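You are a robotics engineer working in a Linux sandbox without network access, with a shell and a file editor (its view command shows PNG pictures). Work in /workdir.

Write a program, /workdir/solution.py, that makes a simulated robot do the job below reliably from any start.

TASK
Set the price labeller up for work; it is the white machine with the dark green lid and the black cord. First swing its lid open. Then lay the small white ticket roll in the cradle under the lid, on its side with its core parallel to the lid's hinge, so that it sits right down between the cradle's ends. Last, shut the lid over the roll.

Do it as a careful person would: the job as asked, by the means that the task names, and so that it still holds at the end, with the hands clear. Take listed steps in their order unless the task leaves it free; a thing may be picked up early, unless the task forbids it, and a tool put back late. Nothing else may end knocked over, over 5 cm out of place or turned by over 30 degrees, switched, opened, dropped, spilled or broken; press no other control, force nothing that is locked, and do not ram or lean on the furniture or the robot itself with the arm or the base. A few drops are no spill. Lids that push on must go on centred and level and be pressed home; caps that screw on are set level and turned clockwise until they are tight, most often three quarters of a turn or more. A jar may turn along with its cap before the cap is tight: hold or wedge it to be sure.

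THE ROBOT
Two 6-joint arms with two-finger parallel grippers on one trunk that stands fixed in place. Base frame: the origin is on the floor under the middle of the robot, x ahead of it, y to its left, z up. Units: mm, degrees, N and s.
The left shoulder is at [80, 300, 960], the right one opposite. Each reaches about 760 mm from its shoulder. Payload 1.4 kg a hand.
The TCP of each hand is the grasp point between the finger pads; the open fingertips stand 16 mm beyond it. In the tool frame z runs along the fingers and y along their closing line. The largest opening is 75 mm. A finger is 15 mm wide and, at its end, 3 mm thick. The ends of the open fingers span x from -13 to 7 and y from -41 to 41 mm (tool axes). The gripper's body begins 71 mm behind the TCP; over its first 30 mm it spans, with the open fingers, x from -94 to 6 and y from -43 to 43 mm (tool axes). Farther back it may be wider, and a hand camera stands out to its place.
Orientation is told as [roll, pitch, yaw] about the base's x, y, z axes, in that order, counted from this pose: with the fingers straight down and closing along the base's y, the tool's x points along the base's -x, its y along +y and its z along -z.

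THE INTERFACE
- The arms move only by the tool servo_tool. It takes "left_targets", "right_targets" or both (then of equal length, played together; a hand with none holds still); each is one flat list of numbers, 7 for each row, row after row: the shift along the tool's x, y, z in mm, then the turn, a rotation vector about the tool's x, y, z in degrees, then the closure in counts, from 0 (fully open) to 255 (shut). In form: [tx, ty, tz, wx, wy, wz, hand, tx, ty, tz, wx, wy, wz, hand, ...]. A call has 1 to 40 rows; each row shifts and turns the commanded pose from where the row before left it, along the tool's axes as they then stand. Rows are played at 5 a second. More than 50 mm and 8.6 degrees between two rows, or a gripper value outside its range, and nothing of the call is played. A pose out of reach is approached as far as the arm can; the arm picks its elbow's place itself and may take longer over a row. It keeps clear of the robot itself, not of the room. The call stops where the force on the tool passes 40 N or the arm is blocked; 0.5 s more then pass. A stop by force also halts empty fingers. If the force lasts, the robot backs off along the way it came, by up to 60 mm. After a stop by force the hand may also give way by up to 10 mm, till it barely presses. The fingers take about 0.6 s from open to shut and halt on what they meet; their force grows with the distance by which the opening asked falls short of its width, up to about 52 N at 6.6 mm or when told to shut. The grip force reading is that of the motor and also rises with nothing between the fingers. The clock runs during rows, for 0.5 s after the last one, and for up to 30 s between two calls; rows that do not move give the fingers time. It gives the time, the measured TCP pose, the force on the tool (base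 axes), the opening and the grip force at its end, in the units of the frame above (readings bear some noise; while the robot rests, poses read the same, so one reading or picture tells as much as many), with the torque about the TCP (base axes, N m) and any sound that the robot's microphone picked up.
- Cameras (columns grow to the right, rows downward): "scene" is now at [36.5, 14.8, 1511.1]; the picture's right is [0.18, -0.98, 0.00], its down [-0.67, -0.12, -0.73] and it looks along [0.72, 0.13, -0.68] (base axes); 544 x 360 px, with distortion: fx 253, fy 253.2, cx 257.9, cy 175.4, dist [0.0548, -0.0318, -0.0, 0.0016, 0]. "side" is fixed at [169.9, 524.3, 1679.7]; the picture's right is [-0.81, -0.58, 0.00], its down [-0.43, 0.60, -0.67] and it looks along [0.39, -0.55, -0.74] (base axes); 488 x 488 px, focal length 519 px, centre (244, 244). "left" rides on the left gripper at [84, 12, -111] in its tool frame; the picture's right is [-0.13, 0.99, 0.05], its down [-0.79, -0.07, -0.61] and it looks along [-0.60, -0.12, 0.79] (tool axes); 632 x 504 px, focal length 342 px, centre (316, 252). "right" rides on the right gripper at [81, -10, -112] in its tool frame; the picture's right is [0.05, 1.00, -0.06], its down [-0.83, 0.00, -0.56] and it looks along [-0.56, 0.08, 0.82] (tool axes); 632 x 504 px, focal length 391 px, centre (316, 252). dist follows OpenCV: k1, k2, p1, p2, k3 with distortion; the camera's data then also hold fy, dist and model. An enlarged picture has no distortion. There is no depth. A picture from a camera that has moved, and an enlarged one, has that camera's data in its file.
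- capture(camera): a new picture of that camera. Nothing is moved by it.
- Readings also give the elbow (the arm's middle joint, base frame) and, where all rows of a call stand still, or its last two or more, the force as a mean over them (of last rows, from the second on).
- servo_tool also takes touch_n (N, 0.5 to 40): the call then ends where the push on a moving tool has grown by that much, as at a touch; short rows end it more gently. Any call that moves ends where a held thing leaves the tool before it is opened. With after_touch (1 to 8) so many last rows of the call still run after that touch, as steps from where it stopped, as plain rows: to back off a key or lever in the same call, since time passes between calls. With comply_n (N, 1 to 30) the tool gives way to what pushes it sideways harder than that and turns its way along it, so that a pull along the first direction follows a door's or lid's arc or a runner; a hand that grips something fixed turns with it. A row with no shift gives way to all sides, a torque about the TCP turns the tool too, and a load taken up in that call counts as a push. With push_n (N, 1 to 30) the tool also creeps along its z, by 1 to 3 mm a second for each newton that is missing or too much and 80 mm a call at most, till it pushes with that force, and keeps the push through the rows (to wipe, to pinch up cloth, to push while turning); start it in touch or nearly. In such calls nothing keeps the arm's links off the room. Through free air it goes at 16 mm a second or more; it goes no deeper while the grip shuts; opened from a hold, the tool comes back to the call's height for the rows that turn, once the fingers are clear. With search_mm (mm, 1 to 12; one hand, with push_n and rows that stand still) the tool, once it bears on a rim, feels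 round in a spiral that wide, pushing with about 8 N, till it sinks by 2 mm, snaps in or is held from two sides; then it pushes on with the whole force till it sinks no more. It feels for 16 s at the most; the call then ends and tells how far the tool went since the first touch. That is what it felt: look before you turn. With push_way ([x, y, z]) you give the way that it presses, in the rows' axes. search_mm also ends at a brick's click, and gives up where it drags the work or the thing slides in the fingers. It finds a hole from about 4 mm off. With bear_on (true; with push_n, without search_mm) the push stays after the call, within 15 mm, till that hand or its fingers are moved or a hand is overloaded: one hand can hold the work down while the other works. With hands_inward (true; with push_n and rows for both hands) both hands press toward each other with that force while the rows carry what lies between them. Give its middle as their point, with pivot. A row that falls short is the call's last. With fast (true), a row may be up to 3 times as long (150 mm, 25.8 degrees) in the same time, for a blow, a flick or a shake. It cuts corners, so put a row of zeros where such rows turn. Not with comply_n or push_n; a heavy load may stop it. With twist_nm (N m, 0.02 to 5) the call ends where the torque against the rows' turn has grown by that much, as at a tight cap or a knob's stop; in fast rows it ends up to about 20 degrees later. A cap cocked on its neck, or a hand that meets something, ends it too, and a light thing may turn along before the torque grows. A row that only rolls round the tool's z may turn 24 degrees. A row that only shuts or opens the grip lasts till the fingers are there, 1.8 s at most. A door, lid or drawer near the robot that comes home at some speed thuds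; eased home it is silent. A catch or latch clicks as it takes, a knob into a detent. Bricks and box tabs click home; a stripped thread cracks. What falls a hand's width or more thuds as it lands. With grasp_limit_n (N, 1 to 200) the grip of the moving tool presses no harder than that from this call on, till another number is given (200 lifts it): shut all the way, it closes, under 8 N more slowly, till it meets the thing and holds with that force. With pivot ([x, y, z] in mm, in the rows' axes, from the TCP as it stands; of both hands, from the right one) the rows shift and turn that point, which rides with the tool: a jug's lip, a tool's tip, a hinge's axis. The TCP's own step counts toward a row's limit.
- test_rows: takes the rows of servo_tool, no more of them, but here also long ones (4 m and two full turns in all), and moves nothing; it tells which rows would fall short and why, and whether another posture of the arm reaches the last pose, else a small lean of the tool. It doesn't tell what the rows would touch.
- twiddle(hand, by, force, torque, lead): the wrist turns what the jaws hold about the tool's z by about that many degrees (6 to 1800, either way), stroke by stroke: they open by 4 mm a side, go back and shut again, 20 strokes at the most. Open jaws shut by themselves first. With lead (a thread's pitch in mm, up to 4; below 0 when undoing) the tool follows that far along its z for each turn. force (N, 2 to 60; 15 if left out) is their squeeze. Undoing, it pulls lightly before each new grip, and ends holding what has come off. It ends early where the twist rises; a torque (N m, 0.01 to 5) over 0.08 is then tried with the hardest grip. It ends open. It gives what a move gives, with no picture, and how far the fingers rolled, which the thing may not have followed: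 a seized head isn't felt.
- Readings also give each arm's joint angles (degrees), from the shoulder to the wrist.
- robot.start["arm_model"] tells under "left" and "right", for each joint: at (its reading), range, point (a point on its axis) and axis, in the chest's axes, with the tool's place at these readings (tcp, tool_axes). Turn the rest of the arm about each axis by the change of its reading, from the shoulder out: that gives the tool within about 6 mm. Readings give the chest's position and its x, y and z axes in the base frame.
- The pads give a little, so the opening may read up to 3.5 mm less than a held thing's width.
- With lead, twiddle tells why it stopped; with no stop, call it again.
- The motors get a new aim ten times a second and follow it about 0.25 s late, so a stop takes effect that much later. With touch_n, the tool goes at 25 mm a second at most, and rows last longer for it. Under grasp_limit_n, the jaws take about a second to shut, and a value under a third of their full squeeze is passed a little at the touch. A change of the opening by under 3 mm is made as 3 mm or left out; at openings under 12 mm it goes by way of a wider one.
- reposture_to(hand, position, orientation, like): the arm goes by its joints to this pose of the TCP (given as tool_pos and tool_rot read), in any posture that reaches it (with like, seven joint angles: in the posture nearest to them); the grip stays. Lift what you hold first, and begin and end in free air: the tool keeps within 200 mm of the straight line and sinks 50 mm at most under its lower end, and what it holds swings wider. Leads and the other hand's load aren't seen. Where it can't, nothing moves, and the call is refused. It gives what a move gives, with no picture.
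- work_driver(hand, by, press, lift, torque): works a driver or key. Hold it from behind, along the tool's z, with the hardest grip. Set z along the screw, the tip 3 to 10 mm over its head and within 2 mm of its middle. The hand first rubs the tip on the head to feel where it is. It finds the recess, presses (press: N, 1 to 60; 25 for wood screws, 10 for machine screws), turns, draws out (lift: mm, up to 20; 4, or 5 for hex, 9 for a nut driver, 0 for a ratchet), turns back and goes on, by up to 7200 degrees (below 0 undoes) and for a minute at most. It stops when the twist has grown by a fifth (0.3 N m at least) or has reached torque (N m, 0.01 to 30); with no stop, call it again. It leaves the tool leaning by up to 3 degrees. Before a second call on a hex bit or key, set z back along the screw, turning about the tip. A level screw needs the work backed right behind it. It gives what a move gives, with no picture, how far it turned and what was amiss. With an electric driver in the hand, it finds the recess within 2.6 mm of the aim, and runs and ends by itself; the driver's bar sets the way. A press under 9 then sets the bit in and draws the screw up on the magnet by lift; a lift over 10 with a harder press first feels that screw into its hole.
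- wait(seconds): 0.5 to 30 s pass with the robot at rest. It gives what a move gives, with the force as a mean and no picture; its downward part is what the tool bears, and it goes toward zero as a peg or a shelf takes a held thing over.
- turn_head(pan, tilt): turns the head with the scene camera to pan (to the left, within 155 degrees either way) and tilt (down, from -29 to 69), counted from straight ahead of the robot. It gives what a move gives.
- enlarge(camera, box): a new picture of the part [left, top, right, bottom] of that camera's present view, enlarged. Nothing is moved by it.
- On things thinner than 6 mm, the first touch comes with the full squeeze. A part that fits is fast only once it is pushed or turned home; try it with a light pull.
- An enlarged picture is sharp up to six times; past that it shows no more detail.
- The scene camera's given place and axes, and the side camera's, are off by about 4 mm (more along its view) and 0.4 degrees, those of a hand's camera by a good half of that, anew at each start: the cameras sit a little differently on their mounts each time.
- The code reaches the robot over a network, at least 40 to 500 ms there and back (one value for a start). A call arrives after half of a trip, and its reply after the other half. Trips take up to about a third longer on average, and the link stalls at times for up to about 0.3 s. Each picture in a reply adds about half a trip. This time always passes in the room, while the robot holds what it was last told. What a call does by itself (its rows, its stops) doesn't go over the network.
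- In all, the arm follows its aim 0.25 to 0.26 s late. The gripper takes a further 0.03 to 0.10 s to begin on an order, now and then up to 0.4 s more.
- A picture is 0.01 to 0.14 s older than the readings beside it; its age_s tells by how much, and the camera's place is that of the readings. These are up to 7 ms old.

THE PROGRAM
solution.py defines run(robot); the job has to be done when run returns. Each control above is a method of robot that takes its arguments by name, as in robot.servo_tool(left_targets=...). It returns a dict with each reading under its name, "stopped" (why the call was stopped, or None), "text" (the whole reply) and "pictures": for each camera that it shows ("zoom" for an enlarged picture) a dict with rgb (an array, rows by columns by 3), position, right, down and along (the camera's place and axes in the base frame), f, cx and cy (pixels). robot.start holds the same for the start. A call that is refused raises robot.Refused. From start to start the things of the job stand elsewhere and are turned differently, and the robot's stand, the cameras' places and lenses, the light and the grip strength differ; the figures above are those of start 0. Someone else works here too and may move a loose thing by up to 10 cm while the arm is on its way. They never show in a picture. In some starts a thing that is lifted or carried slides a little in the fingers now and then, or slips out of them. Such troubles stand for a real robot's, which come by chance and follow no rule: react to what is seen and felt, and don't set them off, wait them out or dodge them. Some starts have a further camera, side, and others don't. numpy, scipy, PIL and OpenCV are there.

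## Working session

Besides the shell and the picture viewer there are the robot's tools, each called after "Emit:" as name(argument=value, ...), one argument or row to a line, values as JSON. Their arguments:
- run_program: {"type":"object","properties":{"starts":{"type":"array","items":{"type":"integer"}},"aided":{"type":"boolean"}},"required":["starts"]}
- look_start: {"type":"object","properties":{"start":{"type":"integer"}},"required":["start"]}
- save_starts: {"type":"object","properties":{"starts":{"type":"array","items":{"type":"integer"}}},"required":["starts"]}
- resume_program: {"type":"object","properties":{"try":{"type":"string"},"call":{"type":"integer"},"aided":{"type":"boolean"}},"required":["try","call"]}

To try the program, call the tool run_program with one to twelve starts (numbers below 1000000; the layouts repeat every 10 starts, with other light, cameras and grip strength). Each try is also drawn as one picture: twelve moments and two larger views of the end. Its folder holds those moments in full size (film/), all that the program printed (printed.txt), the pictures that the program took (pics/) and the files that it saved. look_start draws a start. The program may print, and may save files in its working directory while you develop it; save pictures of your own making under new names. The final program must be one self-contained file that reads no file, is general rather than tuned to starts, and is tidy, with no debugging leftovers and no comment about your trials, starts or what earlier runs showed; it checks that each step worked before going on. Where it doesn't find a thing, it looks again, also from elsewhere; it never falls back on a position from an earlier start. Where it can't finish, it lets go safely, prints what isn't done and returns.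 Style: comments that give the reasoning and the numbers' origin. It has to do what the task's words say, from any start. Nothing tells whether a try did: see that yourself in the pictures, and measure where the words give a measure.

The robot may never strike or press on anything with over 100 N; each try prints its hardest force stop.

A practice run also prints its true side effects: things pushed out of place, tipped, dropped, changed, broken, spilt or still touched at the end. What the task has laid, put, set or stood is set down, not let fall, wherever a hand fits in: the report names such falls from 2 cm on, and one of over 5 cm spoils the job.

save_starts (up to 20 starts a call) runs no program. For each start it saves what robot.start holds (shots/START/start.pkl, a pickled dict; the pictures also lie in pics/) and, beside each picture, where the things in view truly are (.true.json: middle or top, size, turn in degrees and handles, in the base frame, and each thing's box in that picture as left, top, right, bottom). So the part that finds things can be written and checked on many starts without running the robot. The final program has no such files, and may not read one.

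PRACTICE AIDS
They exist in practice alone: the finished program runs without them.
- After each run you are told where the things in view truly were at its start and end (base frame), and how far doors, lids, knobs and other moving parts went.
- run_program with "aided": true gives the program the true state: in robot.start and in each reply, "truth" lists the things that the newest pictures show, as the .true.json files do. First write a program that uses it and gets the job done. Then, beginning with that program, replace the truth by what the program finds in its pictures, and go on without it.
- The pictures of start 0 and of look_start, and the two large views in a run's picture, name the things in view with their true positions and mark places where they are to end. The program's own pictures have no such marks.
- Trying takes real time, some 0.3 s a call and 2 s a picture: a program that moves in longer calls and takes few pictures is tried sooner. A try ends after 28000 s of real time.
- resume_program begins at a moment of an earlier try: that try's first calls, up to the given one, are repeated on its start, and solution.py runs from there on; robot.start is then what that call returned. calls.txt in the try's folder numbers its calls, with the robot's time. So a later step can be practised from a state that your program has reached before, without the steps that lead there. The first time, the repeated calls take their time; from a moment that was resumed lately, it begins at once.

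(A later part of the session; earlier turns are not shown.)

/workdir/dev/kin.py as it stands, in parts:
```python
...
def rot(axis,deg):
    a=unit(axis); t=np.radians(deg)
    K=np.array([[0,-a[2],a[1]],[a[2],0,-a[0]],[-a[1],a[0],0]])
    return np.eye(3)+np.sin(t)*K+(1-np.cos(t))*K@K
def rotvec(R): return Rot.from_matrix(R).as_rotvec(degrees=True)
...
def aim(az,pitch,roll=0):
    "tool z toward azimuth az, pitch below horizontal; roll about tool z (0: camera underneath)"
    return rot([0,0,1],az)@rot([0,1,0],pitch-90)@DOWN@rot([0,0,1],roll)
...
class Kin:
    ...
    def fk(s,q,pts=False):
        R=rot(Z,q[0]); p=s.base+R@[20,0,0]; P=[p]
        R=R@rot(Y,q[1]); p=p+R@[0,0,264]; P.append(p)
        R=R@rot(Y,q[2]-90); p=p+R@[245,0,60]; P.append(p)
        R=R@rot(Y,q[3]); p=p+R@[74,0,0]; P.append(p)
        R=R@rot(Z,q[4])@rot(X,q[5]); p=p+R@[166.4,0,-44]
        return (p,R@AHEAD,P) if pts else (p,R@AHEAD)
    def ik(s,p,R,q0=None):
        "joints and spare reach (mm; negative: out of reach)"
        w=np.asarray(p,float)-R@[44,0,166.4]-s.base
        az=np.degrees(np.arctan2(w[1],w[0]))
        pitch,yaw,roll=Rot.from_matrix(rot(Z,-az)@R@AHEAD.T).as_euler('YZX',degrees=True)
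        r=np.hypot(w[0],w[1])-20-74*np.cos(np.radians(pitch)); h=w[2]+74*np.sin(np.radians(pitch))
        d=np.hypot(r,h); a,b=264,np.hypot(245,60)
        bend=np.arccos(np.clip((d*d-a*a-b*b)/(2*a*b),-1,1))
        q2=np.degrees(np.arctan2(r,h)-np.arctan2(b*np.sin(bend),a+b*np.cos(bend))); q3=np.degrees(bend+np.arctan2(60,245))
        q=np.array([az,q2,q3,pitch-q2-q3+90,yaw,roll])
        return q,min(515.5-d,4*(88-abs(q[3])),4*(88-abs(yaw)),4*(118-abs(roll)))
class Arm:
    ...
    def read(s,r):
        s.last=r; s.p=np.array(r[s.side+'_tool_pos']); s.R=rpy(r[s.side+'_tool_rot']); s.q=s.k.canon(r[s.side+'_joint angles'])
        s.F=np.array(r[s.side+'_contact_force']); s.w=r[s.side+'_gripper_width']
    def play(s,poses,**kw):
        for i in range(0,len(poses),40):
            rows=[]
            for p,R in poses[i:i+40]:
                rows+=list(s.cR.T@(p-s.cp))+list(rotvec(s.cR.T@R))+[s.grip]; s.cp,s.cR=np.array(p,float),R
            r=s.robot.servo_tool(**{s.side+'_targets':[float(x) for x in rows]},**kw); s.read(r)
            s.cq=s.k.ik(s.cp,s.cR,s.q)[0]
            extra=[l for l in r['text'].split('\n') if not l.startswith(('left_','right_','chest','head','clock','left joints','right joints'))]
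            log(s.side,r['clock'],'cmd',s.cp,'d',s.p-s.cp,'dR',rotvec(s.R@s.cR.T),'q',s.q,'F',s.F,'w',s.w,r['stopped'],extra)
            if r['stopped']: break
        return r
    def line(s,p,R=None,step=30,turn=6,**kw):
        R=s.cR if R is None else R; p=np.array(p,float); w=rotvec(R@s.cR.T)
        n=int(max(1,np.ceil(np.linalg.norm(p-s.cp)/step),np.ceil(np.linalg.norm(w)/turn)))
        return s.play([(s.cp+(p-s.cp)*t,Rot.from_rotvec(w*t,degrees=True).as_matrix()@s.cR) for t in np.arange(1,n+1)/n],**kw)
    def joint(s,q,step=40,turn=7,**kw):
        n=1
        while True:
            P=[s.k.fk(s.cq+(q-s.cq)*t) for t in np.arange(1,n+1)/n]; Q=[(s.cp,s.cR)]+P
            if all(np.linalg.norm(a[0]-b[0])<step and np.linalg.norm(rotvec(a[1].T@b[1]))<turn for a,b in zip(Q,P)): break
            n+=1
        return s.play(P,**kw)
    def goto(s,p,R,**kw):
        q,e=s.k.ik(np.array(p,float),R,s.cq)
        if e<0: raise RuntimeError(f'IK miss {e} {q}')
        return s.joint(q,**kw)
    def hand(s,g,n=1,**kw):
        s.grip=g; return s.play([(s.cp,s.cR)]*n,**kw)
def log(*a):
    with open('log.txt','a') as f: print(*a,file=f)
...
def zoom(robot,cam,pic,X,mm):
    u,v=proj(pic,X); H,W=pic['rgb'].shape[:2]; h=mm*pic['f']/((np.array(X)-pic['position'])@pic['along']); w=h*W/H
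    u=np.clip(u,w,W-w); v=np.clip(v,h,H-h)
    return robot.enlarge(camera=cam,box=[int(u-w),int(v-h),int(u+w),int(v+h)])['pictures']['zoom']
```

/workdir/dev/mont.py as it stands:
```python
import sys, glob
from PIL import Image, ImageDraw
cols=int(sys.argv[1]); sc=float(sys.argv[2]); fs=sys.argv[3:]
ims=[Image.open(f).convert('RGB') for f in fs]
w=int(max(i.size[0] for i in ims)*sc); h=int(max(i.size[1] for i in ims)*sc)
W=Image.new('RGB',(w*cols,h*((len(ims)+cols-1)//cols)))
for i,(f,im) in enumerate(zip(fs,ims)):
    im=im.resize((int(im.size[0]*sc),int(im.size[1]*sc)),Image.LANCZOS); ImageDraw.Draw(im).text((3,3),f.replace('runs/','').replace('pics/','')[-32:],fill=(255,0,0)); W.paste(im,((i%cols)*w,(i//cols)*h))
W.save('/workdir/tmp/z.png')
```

View /workdir/tmp/z.png

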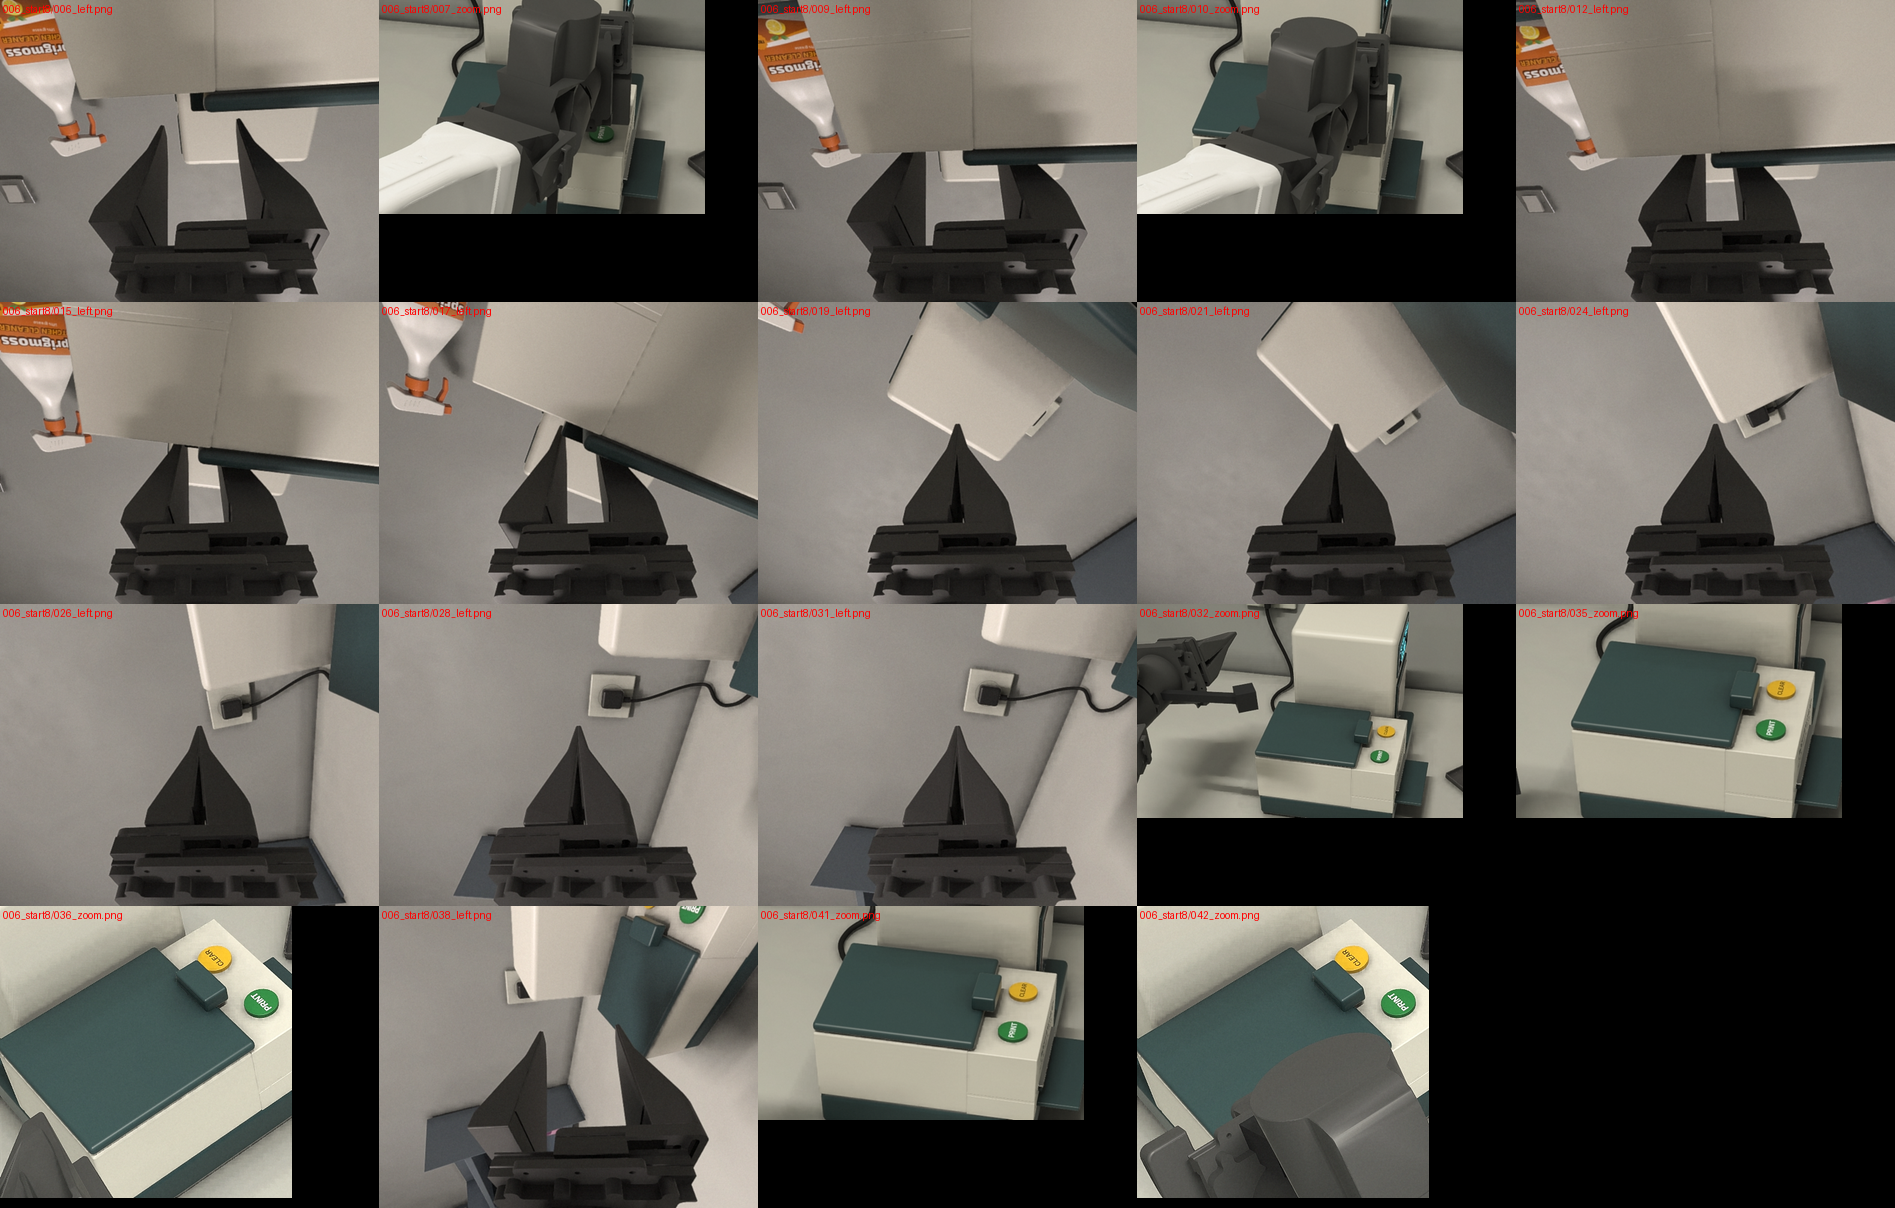

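```bash
cd /workdir; python3 - <<'EOF'
src=open('dev/kin.py').read()
src=src.replace('''    def ik(s,p,R,q0=None):''','''    def jac(s,q):
        "m/rad and rad/rad"
        p,R=s.fk(q); C=[]
        for i in range(6):
            a,B=s.fk(q+0.01*np.eye(6)[i]); C.append(np.r_[(a-p)/1000/np.radians(0.01),rotvec(B@R.T)/0.01])
        return np.array(C).T
    def ik(s,p,R,q0=None):''')
src=src.replace("            s.cq=s.k.ik(s.cp,s.cR,s.q)[0]\n","""            if r['stopped'] and 'measured one' in r['stopped']: s.cp,s.cR=s.p.copy(),s.R.copy()
            s.cq=s.k.ik(s.cp,s.cR,s.q)[0]
            with open('raw.txt','a') as f: print(*s.q,*s.cq,*s.F,*r[s.side+'_ft_torque'],file=f)
""")
src=src.replace("r['stopped'],extra)","extra)")
open('dev/kin.py','w').write(src)
EOF
cat > dev/p4.py <<'EOF'
def run(robot):
    s=robot.start
    T={t['name']:t for t in s['truth']}
    L=Arm(robot,'left'); sc=s['pictures']['scene']; sd=s['pictures']['side']
    l=T['labeller roll lid']; a=-np.array(l['axis']); yaw=np.degrees(np.arctan2(a[1],a[0])); M=rot([0,0,1],yaw); O=np.array(l['pivot'])
    W=lambda *x:O+M@np.array(x,float)
    def lid(a,x,y,z): return O+M@rot(X,-a)@np.array([x,y,z],float)
    def tool(a): return M@rot(X,-a)@aim(0,10)
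    def now():
        r=L.last; log('   lid',[t.get('now',t['centre']) for t in r['truth'] if t['name'] in('labeller roll lid','price labeller')]); return [t['now'] for t in r['truth'] if t['name']=='labeller roll lid'][0]
    a0=l['now']
    L.line(L.cp+[0,0,90])
    L.goto([520,220,1120],aim(0,20)); L.grip=80
    L.goto(lid(a0,-70,-127.5,50),tool(a0))
    L.line(lid(a0,-5,-127.5,40)); robot.capture(camera='left')
    L.line(lid(a0,-5,-127.5,-10),step=10); now()
    zoom(robot,'side',sd,W(0,-90,0),105)
    L.hand(255); now()
    q0=L.q.copy(); K=np.array([80,80,80,10,10,10.]); Jm=L.k.jac(q0)
    for F in np.arange(1,16):
        L.joint(q0+np.degrees(Jm[:3].T@(M@rot(X,-a0)@[0,0.1,1])*F/K))
        a=now()
        if a>a0+10 or L.w<5: break
    zoom(robot,'side',sd,W(0,-90,0),155)
    a0=a
    L.goto(lid(a0,-5,-127.5,14),tool(a0))
    for a1 in range(int(a0)+15,131,15):
        a1=min(a1,115)
        L.play([(lid(a,-5,-127.5,14),tool(a)) for a in np.linspace(a0,a1,6)[1:]]); a0=a1; now()
    zoom(robot,'scene',sc,W(0,-40,30),140)
    L.hand(80)
    L.line(L.cp-M@[130,0,0])
    L.goto(W(-100,-68,130),aim(yaw,25,-110)); robot.capture(camera='left')
    L.goto(W(-200,68,130),aim(yaw,25,0)); 
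    L.goto([400,400,1000],aim(yaw,65,0)); 
    zoom(robot,'scene',sc,W(0,-70,-20),90)
    zoom(robot,'side',sd,W(0,-70,-20),100)
EOF
cat dev/kin.py dev/p4.py > solution.py
```

```text
(no output)
```

Emit:
run_program(
  starts=[8],
  aided=true,
)

```text
start 8: the program ran to its end; ended at 47 s after 41 calls; force stops 0; side effects: none; picture: runs/007_start8/film.png
truly, at the start (base frame, mm): labeller roll lid middle [764.0, 235.0, 960.0], turned to -0.0 degrees (shut 0.0, open 105.0); ticket roll middle [486.0, 123.0, 883.0], turned 112.0 degrees; right bench drawer middle [467.0, 253.0, 735.0], slid to 0.0 (shut 0.0, open 330.0); print key middle [741.0, 147.0, 956.0], slid to -0.0 (shut 0.0, open 2.0); delivery note middle [650.0, -4.0, 854.0], turned -86.0 degrees; clear key middle [796.0, 151.0, 956.0], slid to -0.0 (shut 0.0, open 2.0)
truly, at the end (base frame, mm): labeller roll lid middle [756.0, 318.0, 1024.0], turned to 105.0 degrees (shut 0.0, open 105.0); ticket roll middle [486.0, 123.0, 883.0], turned 112.0 degrees; labeller roll bay top [763.0, 235.0, 889.0], turned 5.0 degrees; right bench drawer middle [467.0, 253.0, 735.0], slid to 0.0 (shut 0.0, open 330.0); delivery note middle [650.0, -4.0, 854.0], turned -86.0 degrees; print key middle [741.0, 144.0, 956.0], slid to -0.0 (shut 0.0, open 2.0)
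truly, parts that move: labeller roll lid turns from 0 (shut) to 105 (open) degrees: -0 at the start, -0 to 105 on the way, 105 at the end; right bench drawer slides from 0 (shut) to 330 (open) mm: 0 at the start, 0 to 0 on the way, 0 at the end; print key slides from 0 (shut) to 2 (open) mm: -0 at the start, -0 to -0 on the way, -0 at the end; clear key slides from 0 (shut) to 2 (open) mm: -0 at the start, -0 to -0 on the way, -0 at the end; surface spray trigger turns from 0 (shut) to 20 (open) degrees: -0 at the start, -0 to -0 on the way, -0 at the end
```

```bash
cd /workdir; d=$(ls -d runs/*|tail -1); cat $d/log.txt | cut -c1-250|tail -n +5 | awk '/^   lid/{printf "%s",$0; next}{printf "\n%s",$0}' | sed 's/ q \[[^]]*\]//'; python3 dev/mont.py 3 1 $(ls $d/pics/*.png | grep -v 000_|tail -6); python3 - <<EOF
import sys; sys.path.insert(0,'dev')
from kin import *
np.set_printoptions(precision=2)
D=np.loadtxt('$d/raw.txt'); k=Kin(None,'left')
tau=np.array([k.jac(r[:6]).T@r[12:18] for r in D]); dq=np.radians(D[:,:6]-D[:,6:12])
print()
for i in range(6): 
    c=np.polyfit(dq[:,i],tau[:,i],1); print(i,c,np.std(tau[:,i]-np.polyval(c,dq[:,i])))
EOF
```

```text
left 8.7 cmd [762.9 175.5 949. ] d [ 4.2 -2.  30.3] dR [-1.1 -3.4  0.2] F [-5.9  1.   4. ] w 50.9 []   lid [-0.0, [827.0, 202.0, 962.0]]
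left 10.1 cmd [762.9 175.5 949. ] d [ 4.   1.7 29.8] dR [ 0.1 -3.4  0.4] F [-4.3 -0.3  3.1] w 18.6 []   lid [-0.0, [827.0, 202.0, 962.0]]
left 11.2 cmd [769.2 178.6 992.5] d [ -2.2  -0.4 -12. ] dR [ 1.1  2.  -0.2] F [-15.4   4.3  -2.3] w 18.6 []   lid [0.0, [827.0, 202.0, 962.0]]
left 11.9 cmd [ 770.8  179.3 1006.5] d [ -3.8  -1.2 -24.9] dR [ 1.5  4.  -0.4] F [-3.7  0.9 -2.8] w 18.6 []   lid [0.0, [827.0, 202.0, 962.0]]
left 12.7 cmd [ 772.   180.  1020.6] d [ -4.9  -1.7 -38.6] dR [ 2.   5.9 -0.5] F [-10.1   1.3  -2.7] w 18.6 []   lid [0.0, [827.0, 202.0, 962.0]]
left 13.5 cmd [ 772.9  180.8 1034.7] d [ -5.7  -2.2 -51.4] dR [ 2.5  7.9 -0.6] F [ 3.  -0.6 -3.2] w 18.6 []   lid [0.0, [827.0, 202.0, 962.0]]
left 14.3 cmd [ 773.4  181.7 1048.9] d [ -6.2  -3.1 -65.3] dR [ 3.   9.9 -0.8] F [-0.9 -1.  -3.7] w 18.6 []   lid [0.0, [827.0, 202.0, 962.0]]
left 15.1 cmd [ 773.5  182.7 1063.1] d [ -6.1  -4.1 -79.1] dR [ 3.4 11.9 -1. ] F [-7.8  0.5 -5.5] w 18.6 []   lid [0.1, [827.0, 202.0, 962.0]]
left 15.9 cmd [ 773.3  183.8 1077.2] d [ -5.9  -4.9 -92.4] dR [ 3.9 13.9 -1.1] F [-7.4  0.3 -7.6] w 18.6 []   lid [0.1, [827.0, 202.0, 962.0]]
left 16.8 cmd [ 772.6  185.  1091.4] d [  -5.1   -5.8 -106.6] dR [ 4.4 15.9 -1.2] F [-7.5 -0.2 -5.5] w 18.6 []   lid [0.1, [827.0, 202.0, 962.0]]
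left 17.6 cmd [ 771.6  186.3 1105.6] d [  -3.8   -7.2 -119.1] dR [ 4.9 18.  -1.5] F [-10.    2.2  -9.8] w 18.6 []   lid [0.1, [827.0, 202.0, 962.0]]
left 18.4 cmd [ 770.2  187.7 1119.8] d [  -2.3   -8.5 -132.8] dR [ 5.4 19.9 -1.6] F [-13.7   2.  -10.5] w 18.6 []   lid [0.1, [827.0, 202.0, 962.0]]
left 19.2 cmd [ 768.4  189.1 1133.9] d [  -0.7   -9.9 -146. ] dR [ 5.8 21.9 -1.7] F [-6.6  0.9 -9.9] w 18.6 []   lid [0.1, [827.0, 202.0, 962.0]]
left 20.0 cmd [ 766.3  190.6 1148. ] d [   1.7  -11.5 -159.4] dR [ 6.3 23.8 -1.9] F [ -2.4  -0.6 -10.8] w 18.6 []   lid [0.1, [827.0, 202.0, 962.0]]
left 20.8 cmd [ 763.7  192.3 1162. ] d [   4.5  -13.1 -173.3] dR [ 6.8 25.8 -2.1] F [-0.4 -1.8 -9.8] w 18.6 []   lid [0.1, [827.0, 202.0, 962.0]]
left 21.6 cmd [ 760.8  194.  1175.9] d [   7.2  -14.7 -184.9] dR [ 7.4 27.5 -2.2] F [ 16.7  -6.5 -11.7] w 18.6 []   lid [0.3, [827.0, 202.0, 962.0]]
left 22.6 cmd [ 757.5  195.7 1189.7] d [  18.6   -6.2 -137.6] dR [ 2.1 19.4 -0.2] F [14.1 -3.6 -9.4] w 21.3 []   lid [24.4, [834.0, 199.0, 970.0]]
left 24.8 cmd [ 761.7  192.6 1024.4] d [ 4.   0.9 11.2] dR [ 1.  -2.4  1.5] F [-4.6 -0.9  0.3] w 18.2 []
left 26.4 cmd [ 760.3  212.6 1050.1] d [3.5 0.7 9.1] dR [ 1.7 -1.7  1.2] F [-1.9 -2.   1.5] w 18.2 []   lid [38.0, [826.0, 199.0, 962.0]]
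left 28.0 cmd [ 758.5  239.2 1070.4] d [2.2 2.  8.5] dR [ 1.3 -1.5  0.9] F [ 6.4 -1.2  4. ] w 18.2 []   lid [53.5, [826.0, 199.0, 962.0]]
left 29.6 cmd [ 756.3  270.1 1083. ] d [1. 1. 7.] dR [ 1.3 -1.  -0.1] F [-0.6  0.3  0.6] w 18.6 []   lid [68.4, [826.0, 199.0, 962.0]]
left 31.1 cmd [ 754.   303.2 1087.3] d [-0.6 -0.   5.9] dR [ 2.1 -1.   0.2] F [-2.4 -0.9 -0.4] w 18.6 []   lid [82.7, [826.0, 199.0, 962.0]]
left 32.9 cmd [ 751.7  336.3 1082.7] d [-1.5 -1.   5. ] dR [ 2.8 -1.   0. ] F [-10.6  -2.1  -0.2] w 18.6 []   lid [97.2, [826.0, 200.0, 962.0]]
left 34.4 cmd [ 749.5  367.1 1069.8] d [ -0.4 -12.9  11.4] dR [ 4.  -1.8 -1.1] F [ 5.8 -1.7  0.9] w 18.6 []   lid [105.0, [826.0, 200.0, 962.0]]
left 36.1 cmd [ 749.4  369.1 1068.6] d [ -0.4 -14.7  12.2] dR [ 4.4 -1.7 -1.2] F [ 2.7 -2.7  2.2] w 18.6 []   lid [105.0, [826.0, 200.0, 962.0]]
left 37.3 cmd [ 749.4  369.1 1068.6] d [-1.4 -1.6 14. ] dR [ 0.8 -1.3 -0.4] F [1.4 0.3 1.5] w 51.7 []
left 38.9 cmd [ 619.7  360.  1068.6] d [ 0.5 -0.8 -7.2] dR [0.2 1.  0. ] F [ 5.9  0.5 -1.5] w 51.7 []
left 40.5 cmd [ 664.   228.2 1089. ] d [  0.4   2.3 -11.4] dR [-0.4  1.   0.1] F [ 0.1  0.3 -4. ] w 51.7 []
left 44.4 cmd [ 554.7  356.9 1089. ] d [1.8 0.9 0.3] dR [-0.1 -0.   0. ] F [ 4.2 -0.9  3. ] w 51.7 []
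left 46.2 cmd [ 400.  400. 1000.] d [ 0.8 -0.8 -1.2] dR [0.1 0.1 0.1] F [ 1.6  1.  -0.8] w 51.7 []
0 [85.02 -0.05] 0.5990624843096499
1 [76.97  0.05] 0.9566636132523223
2 [78.71  0.64] 1.0005289338750418
3 [9.91 0.11] 0.6380679410160488
4 [9.58 0.07] 0.38040898065224377
5 [7.68 0.04] 0.13364993791281524
```

View /workdir/tmp/z.png

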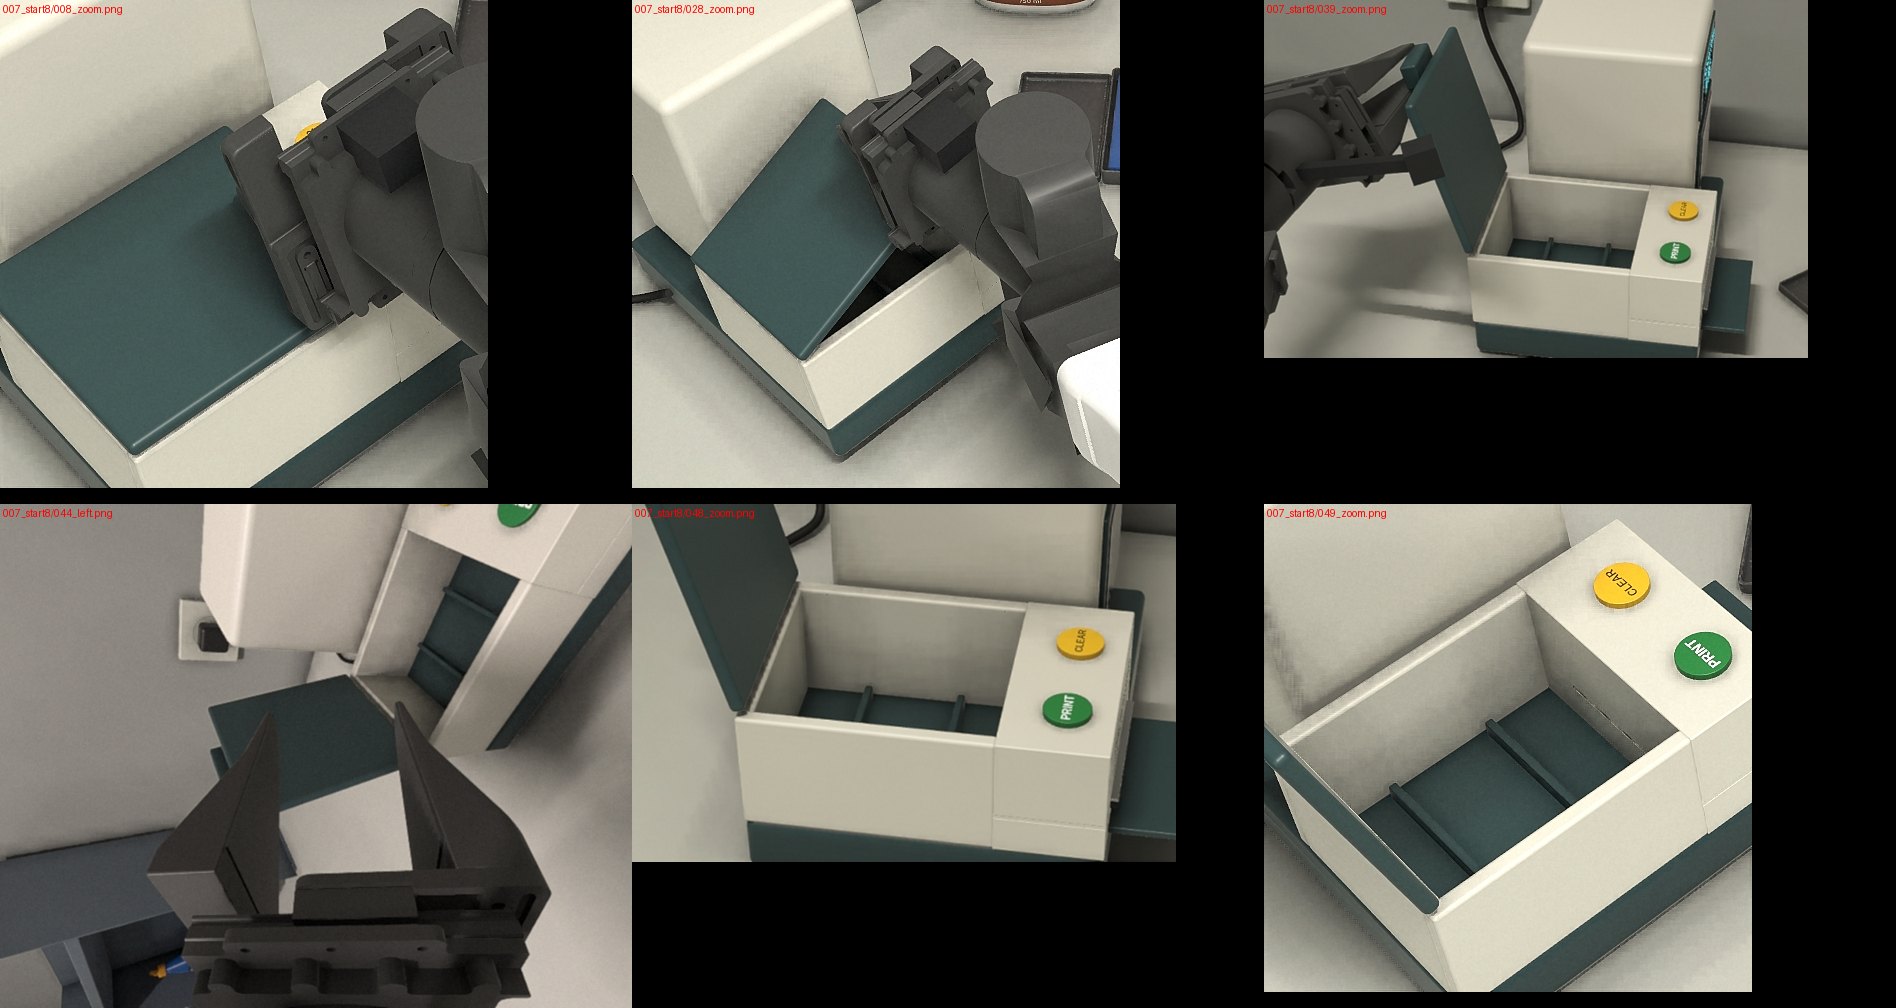

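```bash
cd /workdir; cat > dev/p5.py <<'EOF'
def run(robot):
    s=robot.start
    T={t['name']:t for t in s['truth']}
    L=Arm(robot,'left'); sc=s['pictures']['scene']; sd=s['pictures'].get('side')
    l=T['labeller roll lid']; a=-np.array(l['axis']); yaw=np.degrees(np.arctan2(a[1],a[0])); M=rot([0,0,1],yaw); O=np.array(l['pivot'])
    W=lambda *x:O+M@np.array(x,float)
    def lid(a,x,y,z): return O+M@rot(X,-a)@np.array([x,y,z],float)
    def tool(a): return M@rot(X,-a)@aim(0,10)
    def now(F=0):
        r=L.last; log('   lid',F,[t.get('now',t['centre']) for t in r['truth'] if t['name'] in('labeller roll lid','price labeller')],L.F,L.last['left_ft_torque'],L.w); return [t['now'] for t in r['truth'] if t['name']=='labeller roll lid'][0]
    a0=l['now']
    L.line(L.cp+[0,0,90])
    L.goto([520,220,1120],aim(0,20)); L.grip=80
    L.goto(lid(a0,-100,-127.5,60),aim(yaw,25)); robot.capture(camera='left')
    L.line(lid(a0,-12,-127.5,40),tool(a0)); 
    L.line(lid(a0,-12,-127.5,-10),step=10); now()
    L.hand(255); now()
    q0=L.q.copy(); K=np.array([80,80,80,10,10,10.]); Jm=L.k.jac(q0); z0=L.p[2]
    for F in np.arange(2,23):
        L.joint(q0+np.degrees(Jm[:3].T@(M@rot(X,-a0)@[0,0.0,1])*F/K))
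        a=now(F)
        if L.p[2]>z0+25 or L.w<5: break
    L.hand(255,3); now(F)
    L.joint(L.q); now(0)
EOF
cat dev/kin.py dev/p5.py > solution.py
```

```text
(no output)
```

Emit:
run_program(
  starts=[18,28,7,17,3,0],
  aided=true,
)

```text
start 18: the program ran to its end; ended at 26 s after 22 calls; force stops 0; side effects: roll lid is still touched; picture: runs/008_start18/film.png
truly, at the start (base frame, mm): labeller roll lid middle [764.0, 235.0, 960.0], turned to -0.0 degrees (shut 0.0, open 105.0); ticket roll middle [486.0, 123.0, 883.0], turned 112.0 degrees; right bench drawer middle [467.0, 253.0, 735.0], slid to 0.0 (shut 0.0, open 330.0); print key middle [741.0, 147.0, 956.0], slid to -0.0 (shut 0.0, open 2.0); delivery note middle [650.0, -4.0, 854.0], turned -86.0 degrees; clear key middle [796.0, 151.0, 956.0], slid to -0.0 (shut 0.0, open 2.0)
truly, at the end (base frame, mm): labeller roll lid middle [763.0, 232.0, 968.0], turned to 6.7 degrees (shut 0.0, open 105.0); ticket roll middle [486.0, 123.0, 883.0], turned 112.0 degrees; print key middle [742.0, 142.0, 956.0], slid to -0.0 (shut 0.0, open 2.0); clear key middle [796.0, 147.0, 956.0], slid to -0.0 (shut 0.0, open 2.0); price labeller middle [826.0, 199.0, 962.0], turned 6.0 degrees; delivery note middle [650.0, -4.0, 854.0], turned -86.0 degrees; ink pad middle [833.0, -19.0, 862.0], turned -42.0 degrees; price labeller cord middle [982.0, 364.0, 892.0]; surface spray middle [1000.0, -67.0, 989.0], turned -132.0 degrees; surface spray trigger middle [1025.0, -39.0, 1079.0], turned to -0.0 degrees (shut 0.0, open 20.0); price labeller plug middle [1040.0, 395.0, 1024.0], turned -86.0 degrees; right bench drawer middle [467.0, 253.0, 735.0], slid to 0.0 (shut 0.0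, open 330.0)
truly, parts that move: labeller roll lid turns from 0 (shut) to 105 (open) degrees: -0 at the start, -0 to 10.1 on the way, 6.7 at the end; right bench drawer slides from 0 (shut) to 330 (open) mm: 0 at the start, 0 to 0 on the way, 0 at the end; print key slides from 0 (shut) to 2 (open) mm: -0 at the start, -0 to -0 on the way, -0 at the end; clear key slides from 0 (shut) to 2 (open) mm: -0 at the start, -0 to -0 on the way, -0 at the end; surface spray trigger turns from 0 (shut) to 20 (open) degrees: -0 at the start, -0 to -0 on the way, -0 at the end

start 28: the program ran to its end; ended at 28 s after 27 calls; force stops 0; side effects: none; picture: runs/008_start28/film.png
truly, at the start (base frame, mm): labeller roll lid middle [764.0, 235.0, 960.0], turned to -0.0 degrees (shut 0.0, open 105.0); ticket roll middle [486.0, 123.0, 883.0], turned 112.0 degrees; right bench drawer middle [467.0, 253.0, 735.0], slid to 0.0 (shut 0.0, open 330.0); print key middle [741.0, 147.0, 956.0], slid to -0.0 (shut 0.0, open 2.0); delivery note middle [650.0, -4.0, 854.0], turned -86.0 degrees; clear key middle [796.0, 151.0, 956.0], slid to -0.0 (shut 0.0, open 2.0)
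truly, at the end (base frame, mm): labeller roll lid middle [755.0, 243.0, 1008.0], turned to 46.1 degrees (shut 0.0, open 105.0); ticket roll middle [486.0, 123.0, 883.0], turned 112.0 degrees; labeller roll bay top [758.0, 225.0, 889.0], turned 7.0 degrees; print key middle [739.0, 133.0, 956.0], slid to -0.0 (shut 0.0, open 2.0); clear key middle [794.0, 140.0, 956.0], slid to -0.0 (shut 0.0, open 2.0); price labeller middle [822.0, 192.0, 962.0], turned 7.0 degrees; delivery note middle [650.0, -4.0, 854.0], turned -86.0 degrees; surface spray trigger middle [1025.0, -39.0, 1079.0], turned to -0.0 degrees (shut 0.0, open 20.0); price labeller plug middle [1040.0, 395.0, 1024.0], turned -86.0 degrees
truly, parts that move: labeller roll lid turns from 0 (shut) to 105 (open) degrees: -0 at the start, -0 to 46.1 on the way, 46.1 at the end; right bench drawer slides from 0 (shut) to 330 (open) mm: 0 at the start, 0 to 0 on the way, 0 at the end; print key slides from 0 (shut) to 2 (open) mm: -0 at the start, -0 to -0 on the way, -0 at the end; clear key slides from 0 (shut) to 2 (open) mm: -0 at the start, -0 to -0 on the way, -0 at the end; surface spray trigger turns from 0 (shut) to 20 (open) degrees: -0 at the start, -0 to -0 on the way, -0 at the end

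start 7: the program ran to its end; ended at 31 s after 25 calls; force stops 0; side effects: roll lid is still touched; picture: runs/008_start7/film.png
truly, at the start (base frame, mm): labeller roll lid middle [789.0, 267.0, 967.0], turned to -0.0 degrees (shut 0.0, open 105.0); ticket roll middle [501.0, 182.0, 890.0], turned -177.0 degrees; right bench drawer middle [491.0, 276.0, 742.0], slid to 0.0 (shut 0.0, open 330.0); delivery note middle [682.0, 24.0, 861.0], turned -84.0 degrees; print key middle [768.0, 178.0, 963.0], slid to -0.0 (shut 0.0, open 2.0); clear key middle [823.0, 183.0, 963.0], slid to -0.0 (shut 0.0, open 2.0)
truly, at the end (base frame, mm): labeller roll lid middle [785.0, 261.0, 989.0], turned to 18.5 degrees (shut 0.0, open 105.0); ticket roll middle [501.0, 182.0, 890.0], turned -177.0 degrees; print key middle [769.0, 167.0, 963.0], slid to -0.0 (shut 0.0, open 2.0); clear key middle [824.0, 176.0, 963.0], slid to -0.0 (shut 0.0, open 2.0); price labeller middle [851.0, 229.0, 969.0], turned 9.0 degrees; ink pad middle [857.0, 15.0, 869.0], turned -115.0 degrees; delivery note middle [682.0, 24.0, 861.0], turned -84.0 degrees; surface spray trigger middle [1003.0, 19.0, 1087.0], turned to -0.0 degrees (shut 0.0, open 20.0); price labeller cord middle [999.0, 402.0, 900.0]; surface spray middle [1022.0, -12.0, 996.0], turned -59.0 degrees; price labeller plug middle [1061.0, 435.0, 1031.0], turned -84.0 degrees; right bench drawer middle [491.0, 276.0, 742.0], slid to 0.0 (shut 0.0, open 330.0)
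truly, parts that move: labeller roll lid turns from 0 (shut) to 105 (open) degrees: -0 at the start, -0 to 18.6 on the way, 18.5 at the end; right bench drawer slides from 0 (shut) to 330 (open) mm: 0 at the start, 0 to 0 on the way, 0 at the end; print key slides from 0 (shut) to 2 (open) mm: -0 at the start, -0 to -0 on the way, -0 at the end; clear key slides from 0 (shut) to 2 (open) mm: -0 at the start, -0 to -0 on the way, -0 at the end; surface spray trigger turns from 0 (shut) to 20 (open) degrees: -0 at the start, -0 to -0 on the way, -0 at the end

start 17: the program ran to its end; ended at 29 s after 25 calls; force stops 0; side effects: none; picture: runs/008_start17/film.png
truly, at the start (base frame, mm): labeller roll lid middle [789.0, 267.0, 967.0], turned to -0.0 degrees (shut 0.0, open 105.0); ticket roll middle [501.0, 182.0, 890.0], turned -177.0 degrees; right bench drawer middle [491.0, 276.0, 742.0], slid to 0.0 (shut 0.0, open 330.0); delivery note middle [682.0, 24.0, 861.0], turned -84.0 degrees; print key middle [768.0, 178.0, 963.0], slid to -0.0 (shut 0.0, open 2.0); clear key middle [823.0, 183.0, 963.0], slid to -0.0 (shut 0.0, open 2.0)
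truly, at the end (base frame, mm): labeller roll lid middle [785.0, 273.0, 1003.0], turned to 32.1 degrees (shut 0.0, open 105.0); ticket roll middle [501.0, 182.0, 890.0], turned -177.0 degrees; print key middle [768.0, 172.0, 963.0], slid to -0.0 (shut 0.0, open 2.0); clear key middle [823.0, 180.0, 963.0], slid to -0.0 (shut 0.0, open 2.0); price labeller middle [851.0, 232.0, 969.0], turned 8.0 degrees; surface spray trigger middle [1003.0, 19.0, 1087.0], turned to -0.0 degrees (shut 0.0, open 20.0); delivery note middle [682.0, 24.0, 861.0], turned -84.0 degrees; price labeller plug middle [1061.0, 435.0, 1031.0], turned -84.0 degrees; ink pad middle [857.0, 15.0, 869.0], turned -115.0 degrees
truly, parts that move: labeller roll lid turns from 0 (shut) to 105 (open) degrees: -0 at the start, -0 to 32.1 on the way, 32.1 at the end; right bench drawer slides from 0 (shut) to 330 (open) mm: 0 at the start, 0 to 0 on the way, 0 at the end; print key slides from 0 (shut) to 2 (open) mm: -0 at the start, -0 to -0 on the way, -0 at the end; clear key slides from 0 (shut) to 2 (open) mm: -0 at the start, -0 to -0 on the way, -0 at the end; surface spray trigger turns from 0 (shut) to 20 (open) degrees: -0 at the start, -0 to -0 on the way, -0 at the end

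start 3: the program ran to its end; ended at 22 s after 20 calls; force stops 0; side effects: roll lid is still touched; picture: runs/008_start3/film.png
truly, at the start (base frame, mm): labeller roll lid middle [772.0, 138.0, 973.0], turned to -0.0 degrees (shut 0.0, open 105.0); ticket roll middle [480.0, 130.0, 895.0], turned -54.0 degrees; right bench drawer middle [482.0, 210.0, 748.0], slid to 0.0 (shut 0.0, open 330.0); delivery note middle [614.0, -76.0, 867.0], turned -96.0 degrees; print key middle [732.0, 55.0, 969.0], slid to -0.0 (shut 0.0, open 2.0); ink pad middle [822.0, -117.0, 875.0], turned -91.0 degrees
truly, at the end (base frame, mm): labeller roll lid middle [769.0, 133.0, 980.0], turned to 5.9 degrees (shut 0.0, open 105.0); ticket roll middle [480.0, 130.0, 895.0], turned -54.0 degrees; print key middle [732.0, 49.0, 969.0], slid to -0.0 (shut 0.0, open 2.0); clear key middle [787.0, 44.0, 969.0], slid to -0.0 (shut 0.0, open 2.0); price labeller middle [825.0, 90.0, 974.0], turned -5.0 degrees; delivery note middle [614.0, -76.0, 867.0], turned -96.0 degrees; ink pad middle [822.0, -117.0, 875.0], turned -91.0 degrees; price labeller cord middle [1009.0, 225.0, 905.0]; surface spray trigger middle [950.0, -158.0, 1092.0], turned to -0.0 degrees (shut 0.0, open 20.0); surface spray middle [970.0, -188.0, 1002.0], turned -57.0 degrees; price labeller plug middle [1073.0, 244.0, 1037.0], turned -96.0 degrees; right bench drawer middle [482.0, 210.0, 748.0], slid to 0.0 (shut 0.0, open 330.0)
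truly, parts that move: labeller roll lid turns from 0 (shut) to 105 (open) degrees: -0 at the start, -0 to 8.1 on the way, 5.9 at the end; right bench drawer slides from 0 (shut) to 330 (open) mm: 0 at the start, 0 to 0 on the way, 0 at the end; print key slides from 0 (shut) to 2 (open) mm: -0 at the start, -0 to -0 on the way, -0 at the end; clear key slides from 0 (shut) to 2 (open) mm: -0 at the start, -0 to -0 on the way, -0 at the end; surface spray trigger turns from 0 (shut) to 20 (open) degrees: -0 at the start, -0 to -0 on the way, -0 at the end

start 0: the program ran to its end; ended at 19 s after 17 calls; force stops 0; side effects: roll lid is still touched; picture: runs/008_start0/film.png
truly, at the start (base frame, mm): labeller roll lid middle [746.0, 87.0, 976.0], turned to 9.6 degrees (shut 0.0, open 105.0); ticket roll middle [481.0, 62.0, 888.0], turned -97.0 degrees; right bench drawer middle [453.0, 139.0, 740.0], slid to 0.0 (shut 0.0, open 330.0); delivery note middle [604.0, -138.0, 859.0], turned -93.0 degrees; ink pad middle [742.0, -218.0, 867.0], turned -96.0 degrees; print key middle [712.0, 1.0, 961.0], slid to -0.0 (shut 0.0, open 2.0)
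truly, at the end (base frame, mm): labeller roll lid middle [746.0, 88.0, 979.0], turned to 12.4 degrees (shut 0.0, open 105.0); ticket roll middle [481.0, 62.0, 888.0], turned -97.0 degrees; clear key middle [767.0, -2.0, 961.0], slid to -0.0 (shut 0.0, open 2.0); print key middle [712.0, 1.0, 961.0], slid to -0.0 (shut 0.0, open 2.0); price labeller middle [804.0, 45.0, 967.0], turned -3.0 degrees; delivery note middle [604.0, -138.0, 859.0], turned -93.0 degrees; ink pad middle [742.0, -218.0, 867.0], turned -96.0 degrees; price labeller cord middle [981.0, 188.0, 897.0]; surface spray trigger middle [943.0, -194.0, 1084.0], turned to -0.0 degrees (shut 0.0, open 20.0); surface spray middle [944.0, -231.0, 994.0], turned -88.0 degrees; price labeller plug middle [1039.0, 212.0, 1029.0], turned -93.0 degrees; right bench drawer middle [453.0, 139.0, 740.0], slid to 0.0 (shut 0.0, open 330.0)
truly, parts that move: labeller roll lid turns from 0 (shut) to 105 (open) degrees: 9.6 at the start, 2.4 to 13.2 on the way, 12.4 at the end; right bench drawer slides from 0 (shut) to 330 (open) mm: 0 at the start, 0 to 0 on the way, 0 at the end; print key slides from 0 (shut) to 2 (open) mm: -0 at the start, -0 to -0 on the way, -0 at the end; clear key slides from 0 (shut) to 2 (open) mm: -0 at the start, -0 to -0 on the way, -0 at the end; surface spray trigger turns from 0 (shut) to 20 (open) degrees: -0 at the start, -0 to -0 on the way, -0 at the end
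```

```bash
cd /workdir; for d in runs/008*; do echo $d; grep '   lid' $d/log.txt | sed -n '2p'; grep '   lid' $d/log.txt | tail -5; done
```

```text
runs/008_start0
   lid 0 [3.3, [804.0, 45.0, 967.0]] [ 6.3 -3.3  1.6] [0.27, 0.3, 0.61] 19.4
   lid 7 [10.6, [804.0, 45.0, 967.0]] [-13.1   5.4  -5.2] [-0.13, 0.08, -0.18] 18.7
   lid 8 [11.9, [805.0, 45.0, 967.0]] [-9.1  4.  -3.9] [-0.19, 0.23, -0.18] 18.4
   lid 9 [13.2, [805.0, 45.0, 968.0]] [ 4.6 -3.9 -5.4] [-0.25, 0.29, -0.31] 18.4
   lid 9 [13.2, [805.0, 45.0, 968.0]] [-3.9  1.  -5.5] [-0.16, 0.34, -0.22] 18.4
   lid 0 [12.4, [804.0, 45.0, 967.0]] [ 5.8 -4.1  1.6] [0.03, 0.11, -0.06] 18.7
runs/008_start17
   lid 0 [0.0, [853.0, 235.0, 969.0]] [ 4.9 -2.1  2.7] [0.25, 0.14, 0.34] 18.5
   lid 15 [0.2, [853.0, 235.0, 969.0]] [ 10.6  -2.7 -10.9] [0.08, 0.66, 0.03] 18.8
   lid 16 [7.0, [852.0, 233.0, 969.0]] [-17.1   4.4  -3. ] [-0.26, -0.41, -0.23] 18.5
   lid 17 [32.1, [851.0, 232.0, 969.0]] [-0.3  0.1  0.6] [-0.11, 0.0, 0.03] 0.0
   lid 17 [32.1, [851.0, 232.0, 969.0]] [ 0.  -0.1  0.7] [-0.04, -0.02, 0.03] 0.0
   lid 0 [32.1, [851.0, 232.0, 969.0]] [0.1 0.  0.1] [0.01, -0.02, 0.01] 0.0
runs/008_start18
   lid 0 [-0.0, [827.0, 202.0, 962.0]] [ 1.6 -0.1  2.6] [0.16, 0.1, 0.09] 18.8
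   lid 12 [0.1, [827.0, 202.0, 962.0]] [ -4.5   1.1 -10.8] [0.25, 0.33, 0.03] 18.8
   lid 13 [0.2, [827.0, 202.0, 962.0]] [  7.9  -2.2 -10.5] [0.29, 0.46, -0.03] 18.8
   lid 14 [9.0, [829.0, 200.0, 964.0]] [ -5.3   0.9 -10.7] [-0.58, 0.62, -0.17] 19.1
   lid 14 [10.1, [830.0, 199.0, 965.0]] [ -0.1  -0.2 -10.1] [-0.64, 0.62, -0.12] 18.9
   lid 0 [6.7, [826.0, 199.0, 962.0]] [-4.6  0.3 -1.4] [-0.14, -0.39, -0.08] 18.8
runs/008_start28
   lid 0 [-0.0, [827.0, 202.0, 962.0]] [-3.3  0.   3.5] [0.18, 0.16, 0.1] 18.8
   lid 17 [0.2, [828.0, 202.0, 962.0]] [ -7.9   3.2 -15. ] [0.22, 0.73, -0.05] 18.6
   lid 18 [0.0, [824.0, 202.0, 962.0]] [-14.2   3.3  -3.8] [-0.07, -0.53, -0.23] 18.9
   lid 19 [46.1, [822.0, 192.0, 962.0]] [1.4 0.  0.6] [-0.09, 0.05, 0.02] 0.0
   lid 19 [46.1, [822.0, 192.0, 962.0]] [-0.2  0.1  1.1] [0.03, -0.01, 0.04] 0.0
   lid 0 [46.1, [822.0, 192.0, 962.0]] [0.2 0.1 0.3] [-0.03, 0.04, 0.05] 0.0
runs/008_start3
   lid 0 [-0.0, [827.0, 93.0, 974.0]] [-5.   2.9  1.8] [-0.05, -0.11, -0.3] 18.6
   lid 10 [0.1, [827.0, 93.0, 975.0]] [-11.8   4.3 -10.3] [-0.03, 0.07, -0.12] 18.6
   lid 11 [0.2, [827.0, 93.0, 975.0]] [-10.3   3.9 -11.4] [-0.09, 0.27, -0.23] 18.6
   lid 12 [7.4, [828.0, 90.0, 977.0]] [13.1 -4.5 -8.8] [-0.68, 0.52, -0.11] 18.8
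   lid 12 [8.1, [828.0, 90.0, 977.0]] [ 1.5 -0.1 -8.1] [-0.59, 0.45, -0.1] 18.8
   lid 0 [5.9, [825.0, 90.0, 974.0]] [-3.8  1.1  0.7] [-0.25, -0.2, -0.07] 18.6
runs/008_start7
   lid 0 [-0.0, [853.0, 235.0, 969.0]] [-4.8  0.7  2.6] [0.06, 0.04, -0.04] 18.7
   lid 15 [0.1, [853.0, 235.0, 969.0]] [ -3.2   0.  -11.5] [0.07, 0.6, -0.02] 18.7
   lid 16 [0.2, [853.0, 235.0, 969.0]] [ -1.5   0.5 -14.8] [0.01, 0.39, -0.18] 18.7
   lid 17 [18.6, [851.0, 229.0, 969.0]] [-22.4   2.3  -2.9] [-0.14, -0.04, 0.08] 19.8
   lid 17 [18.5, [851.0, 229.0, 969.0]] [-9.5  0.3  0. ] [-0.17, -0.03, 0.09] 19.6
   lid 0 [18.5, [851.0, 229.0, 969.0]] [-3.3 -2.   2.8] [-0.11, 0.13, 0.23] 19.6
```

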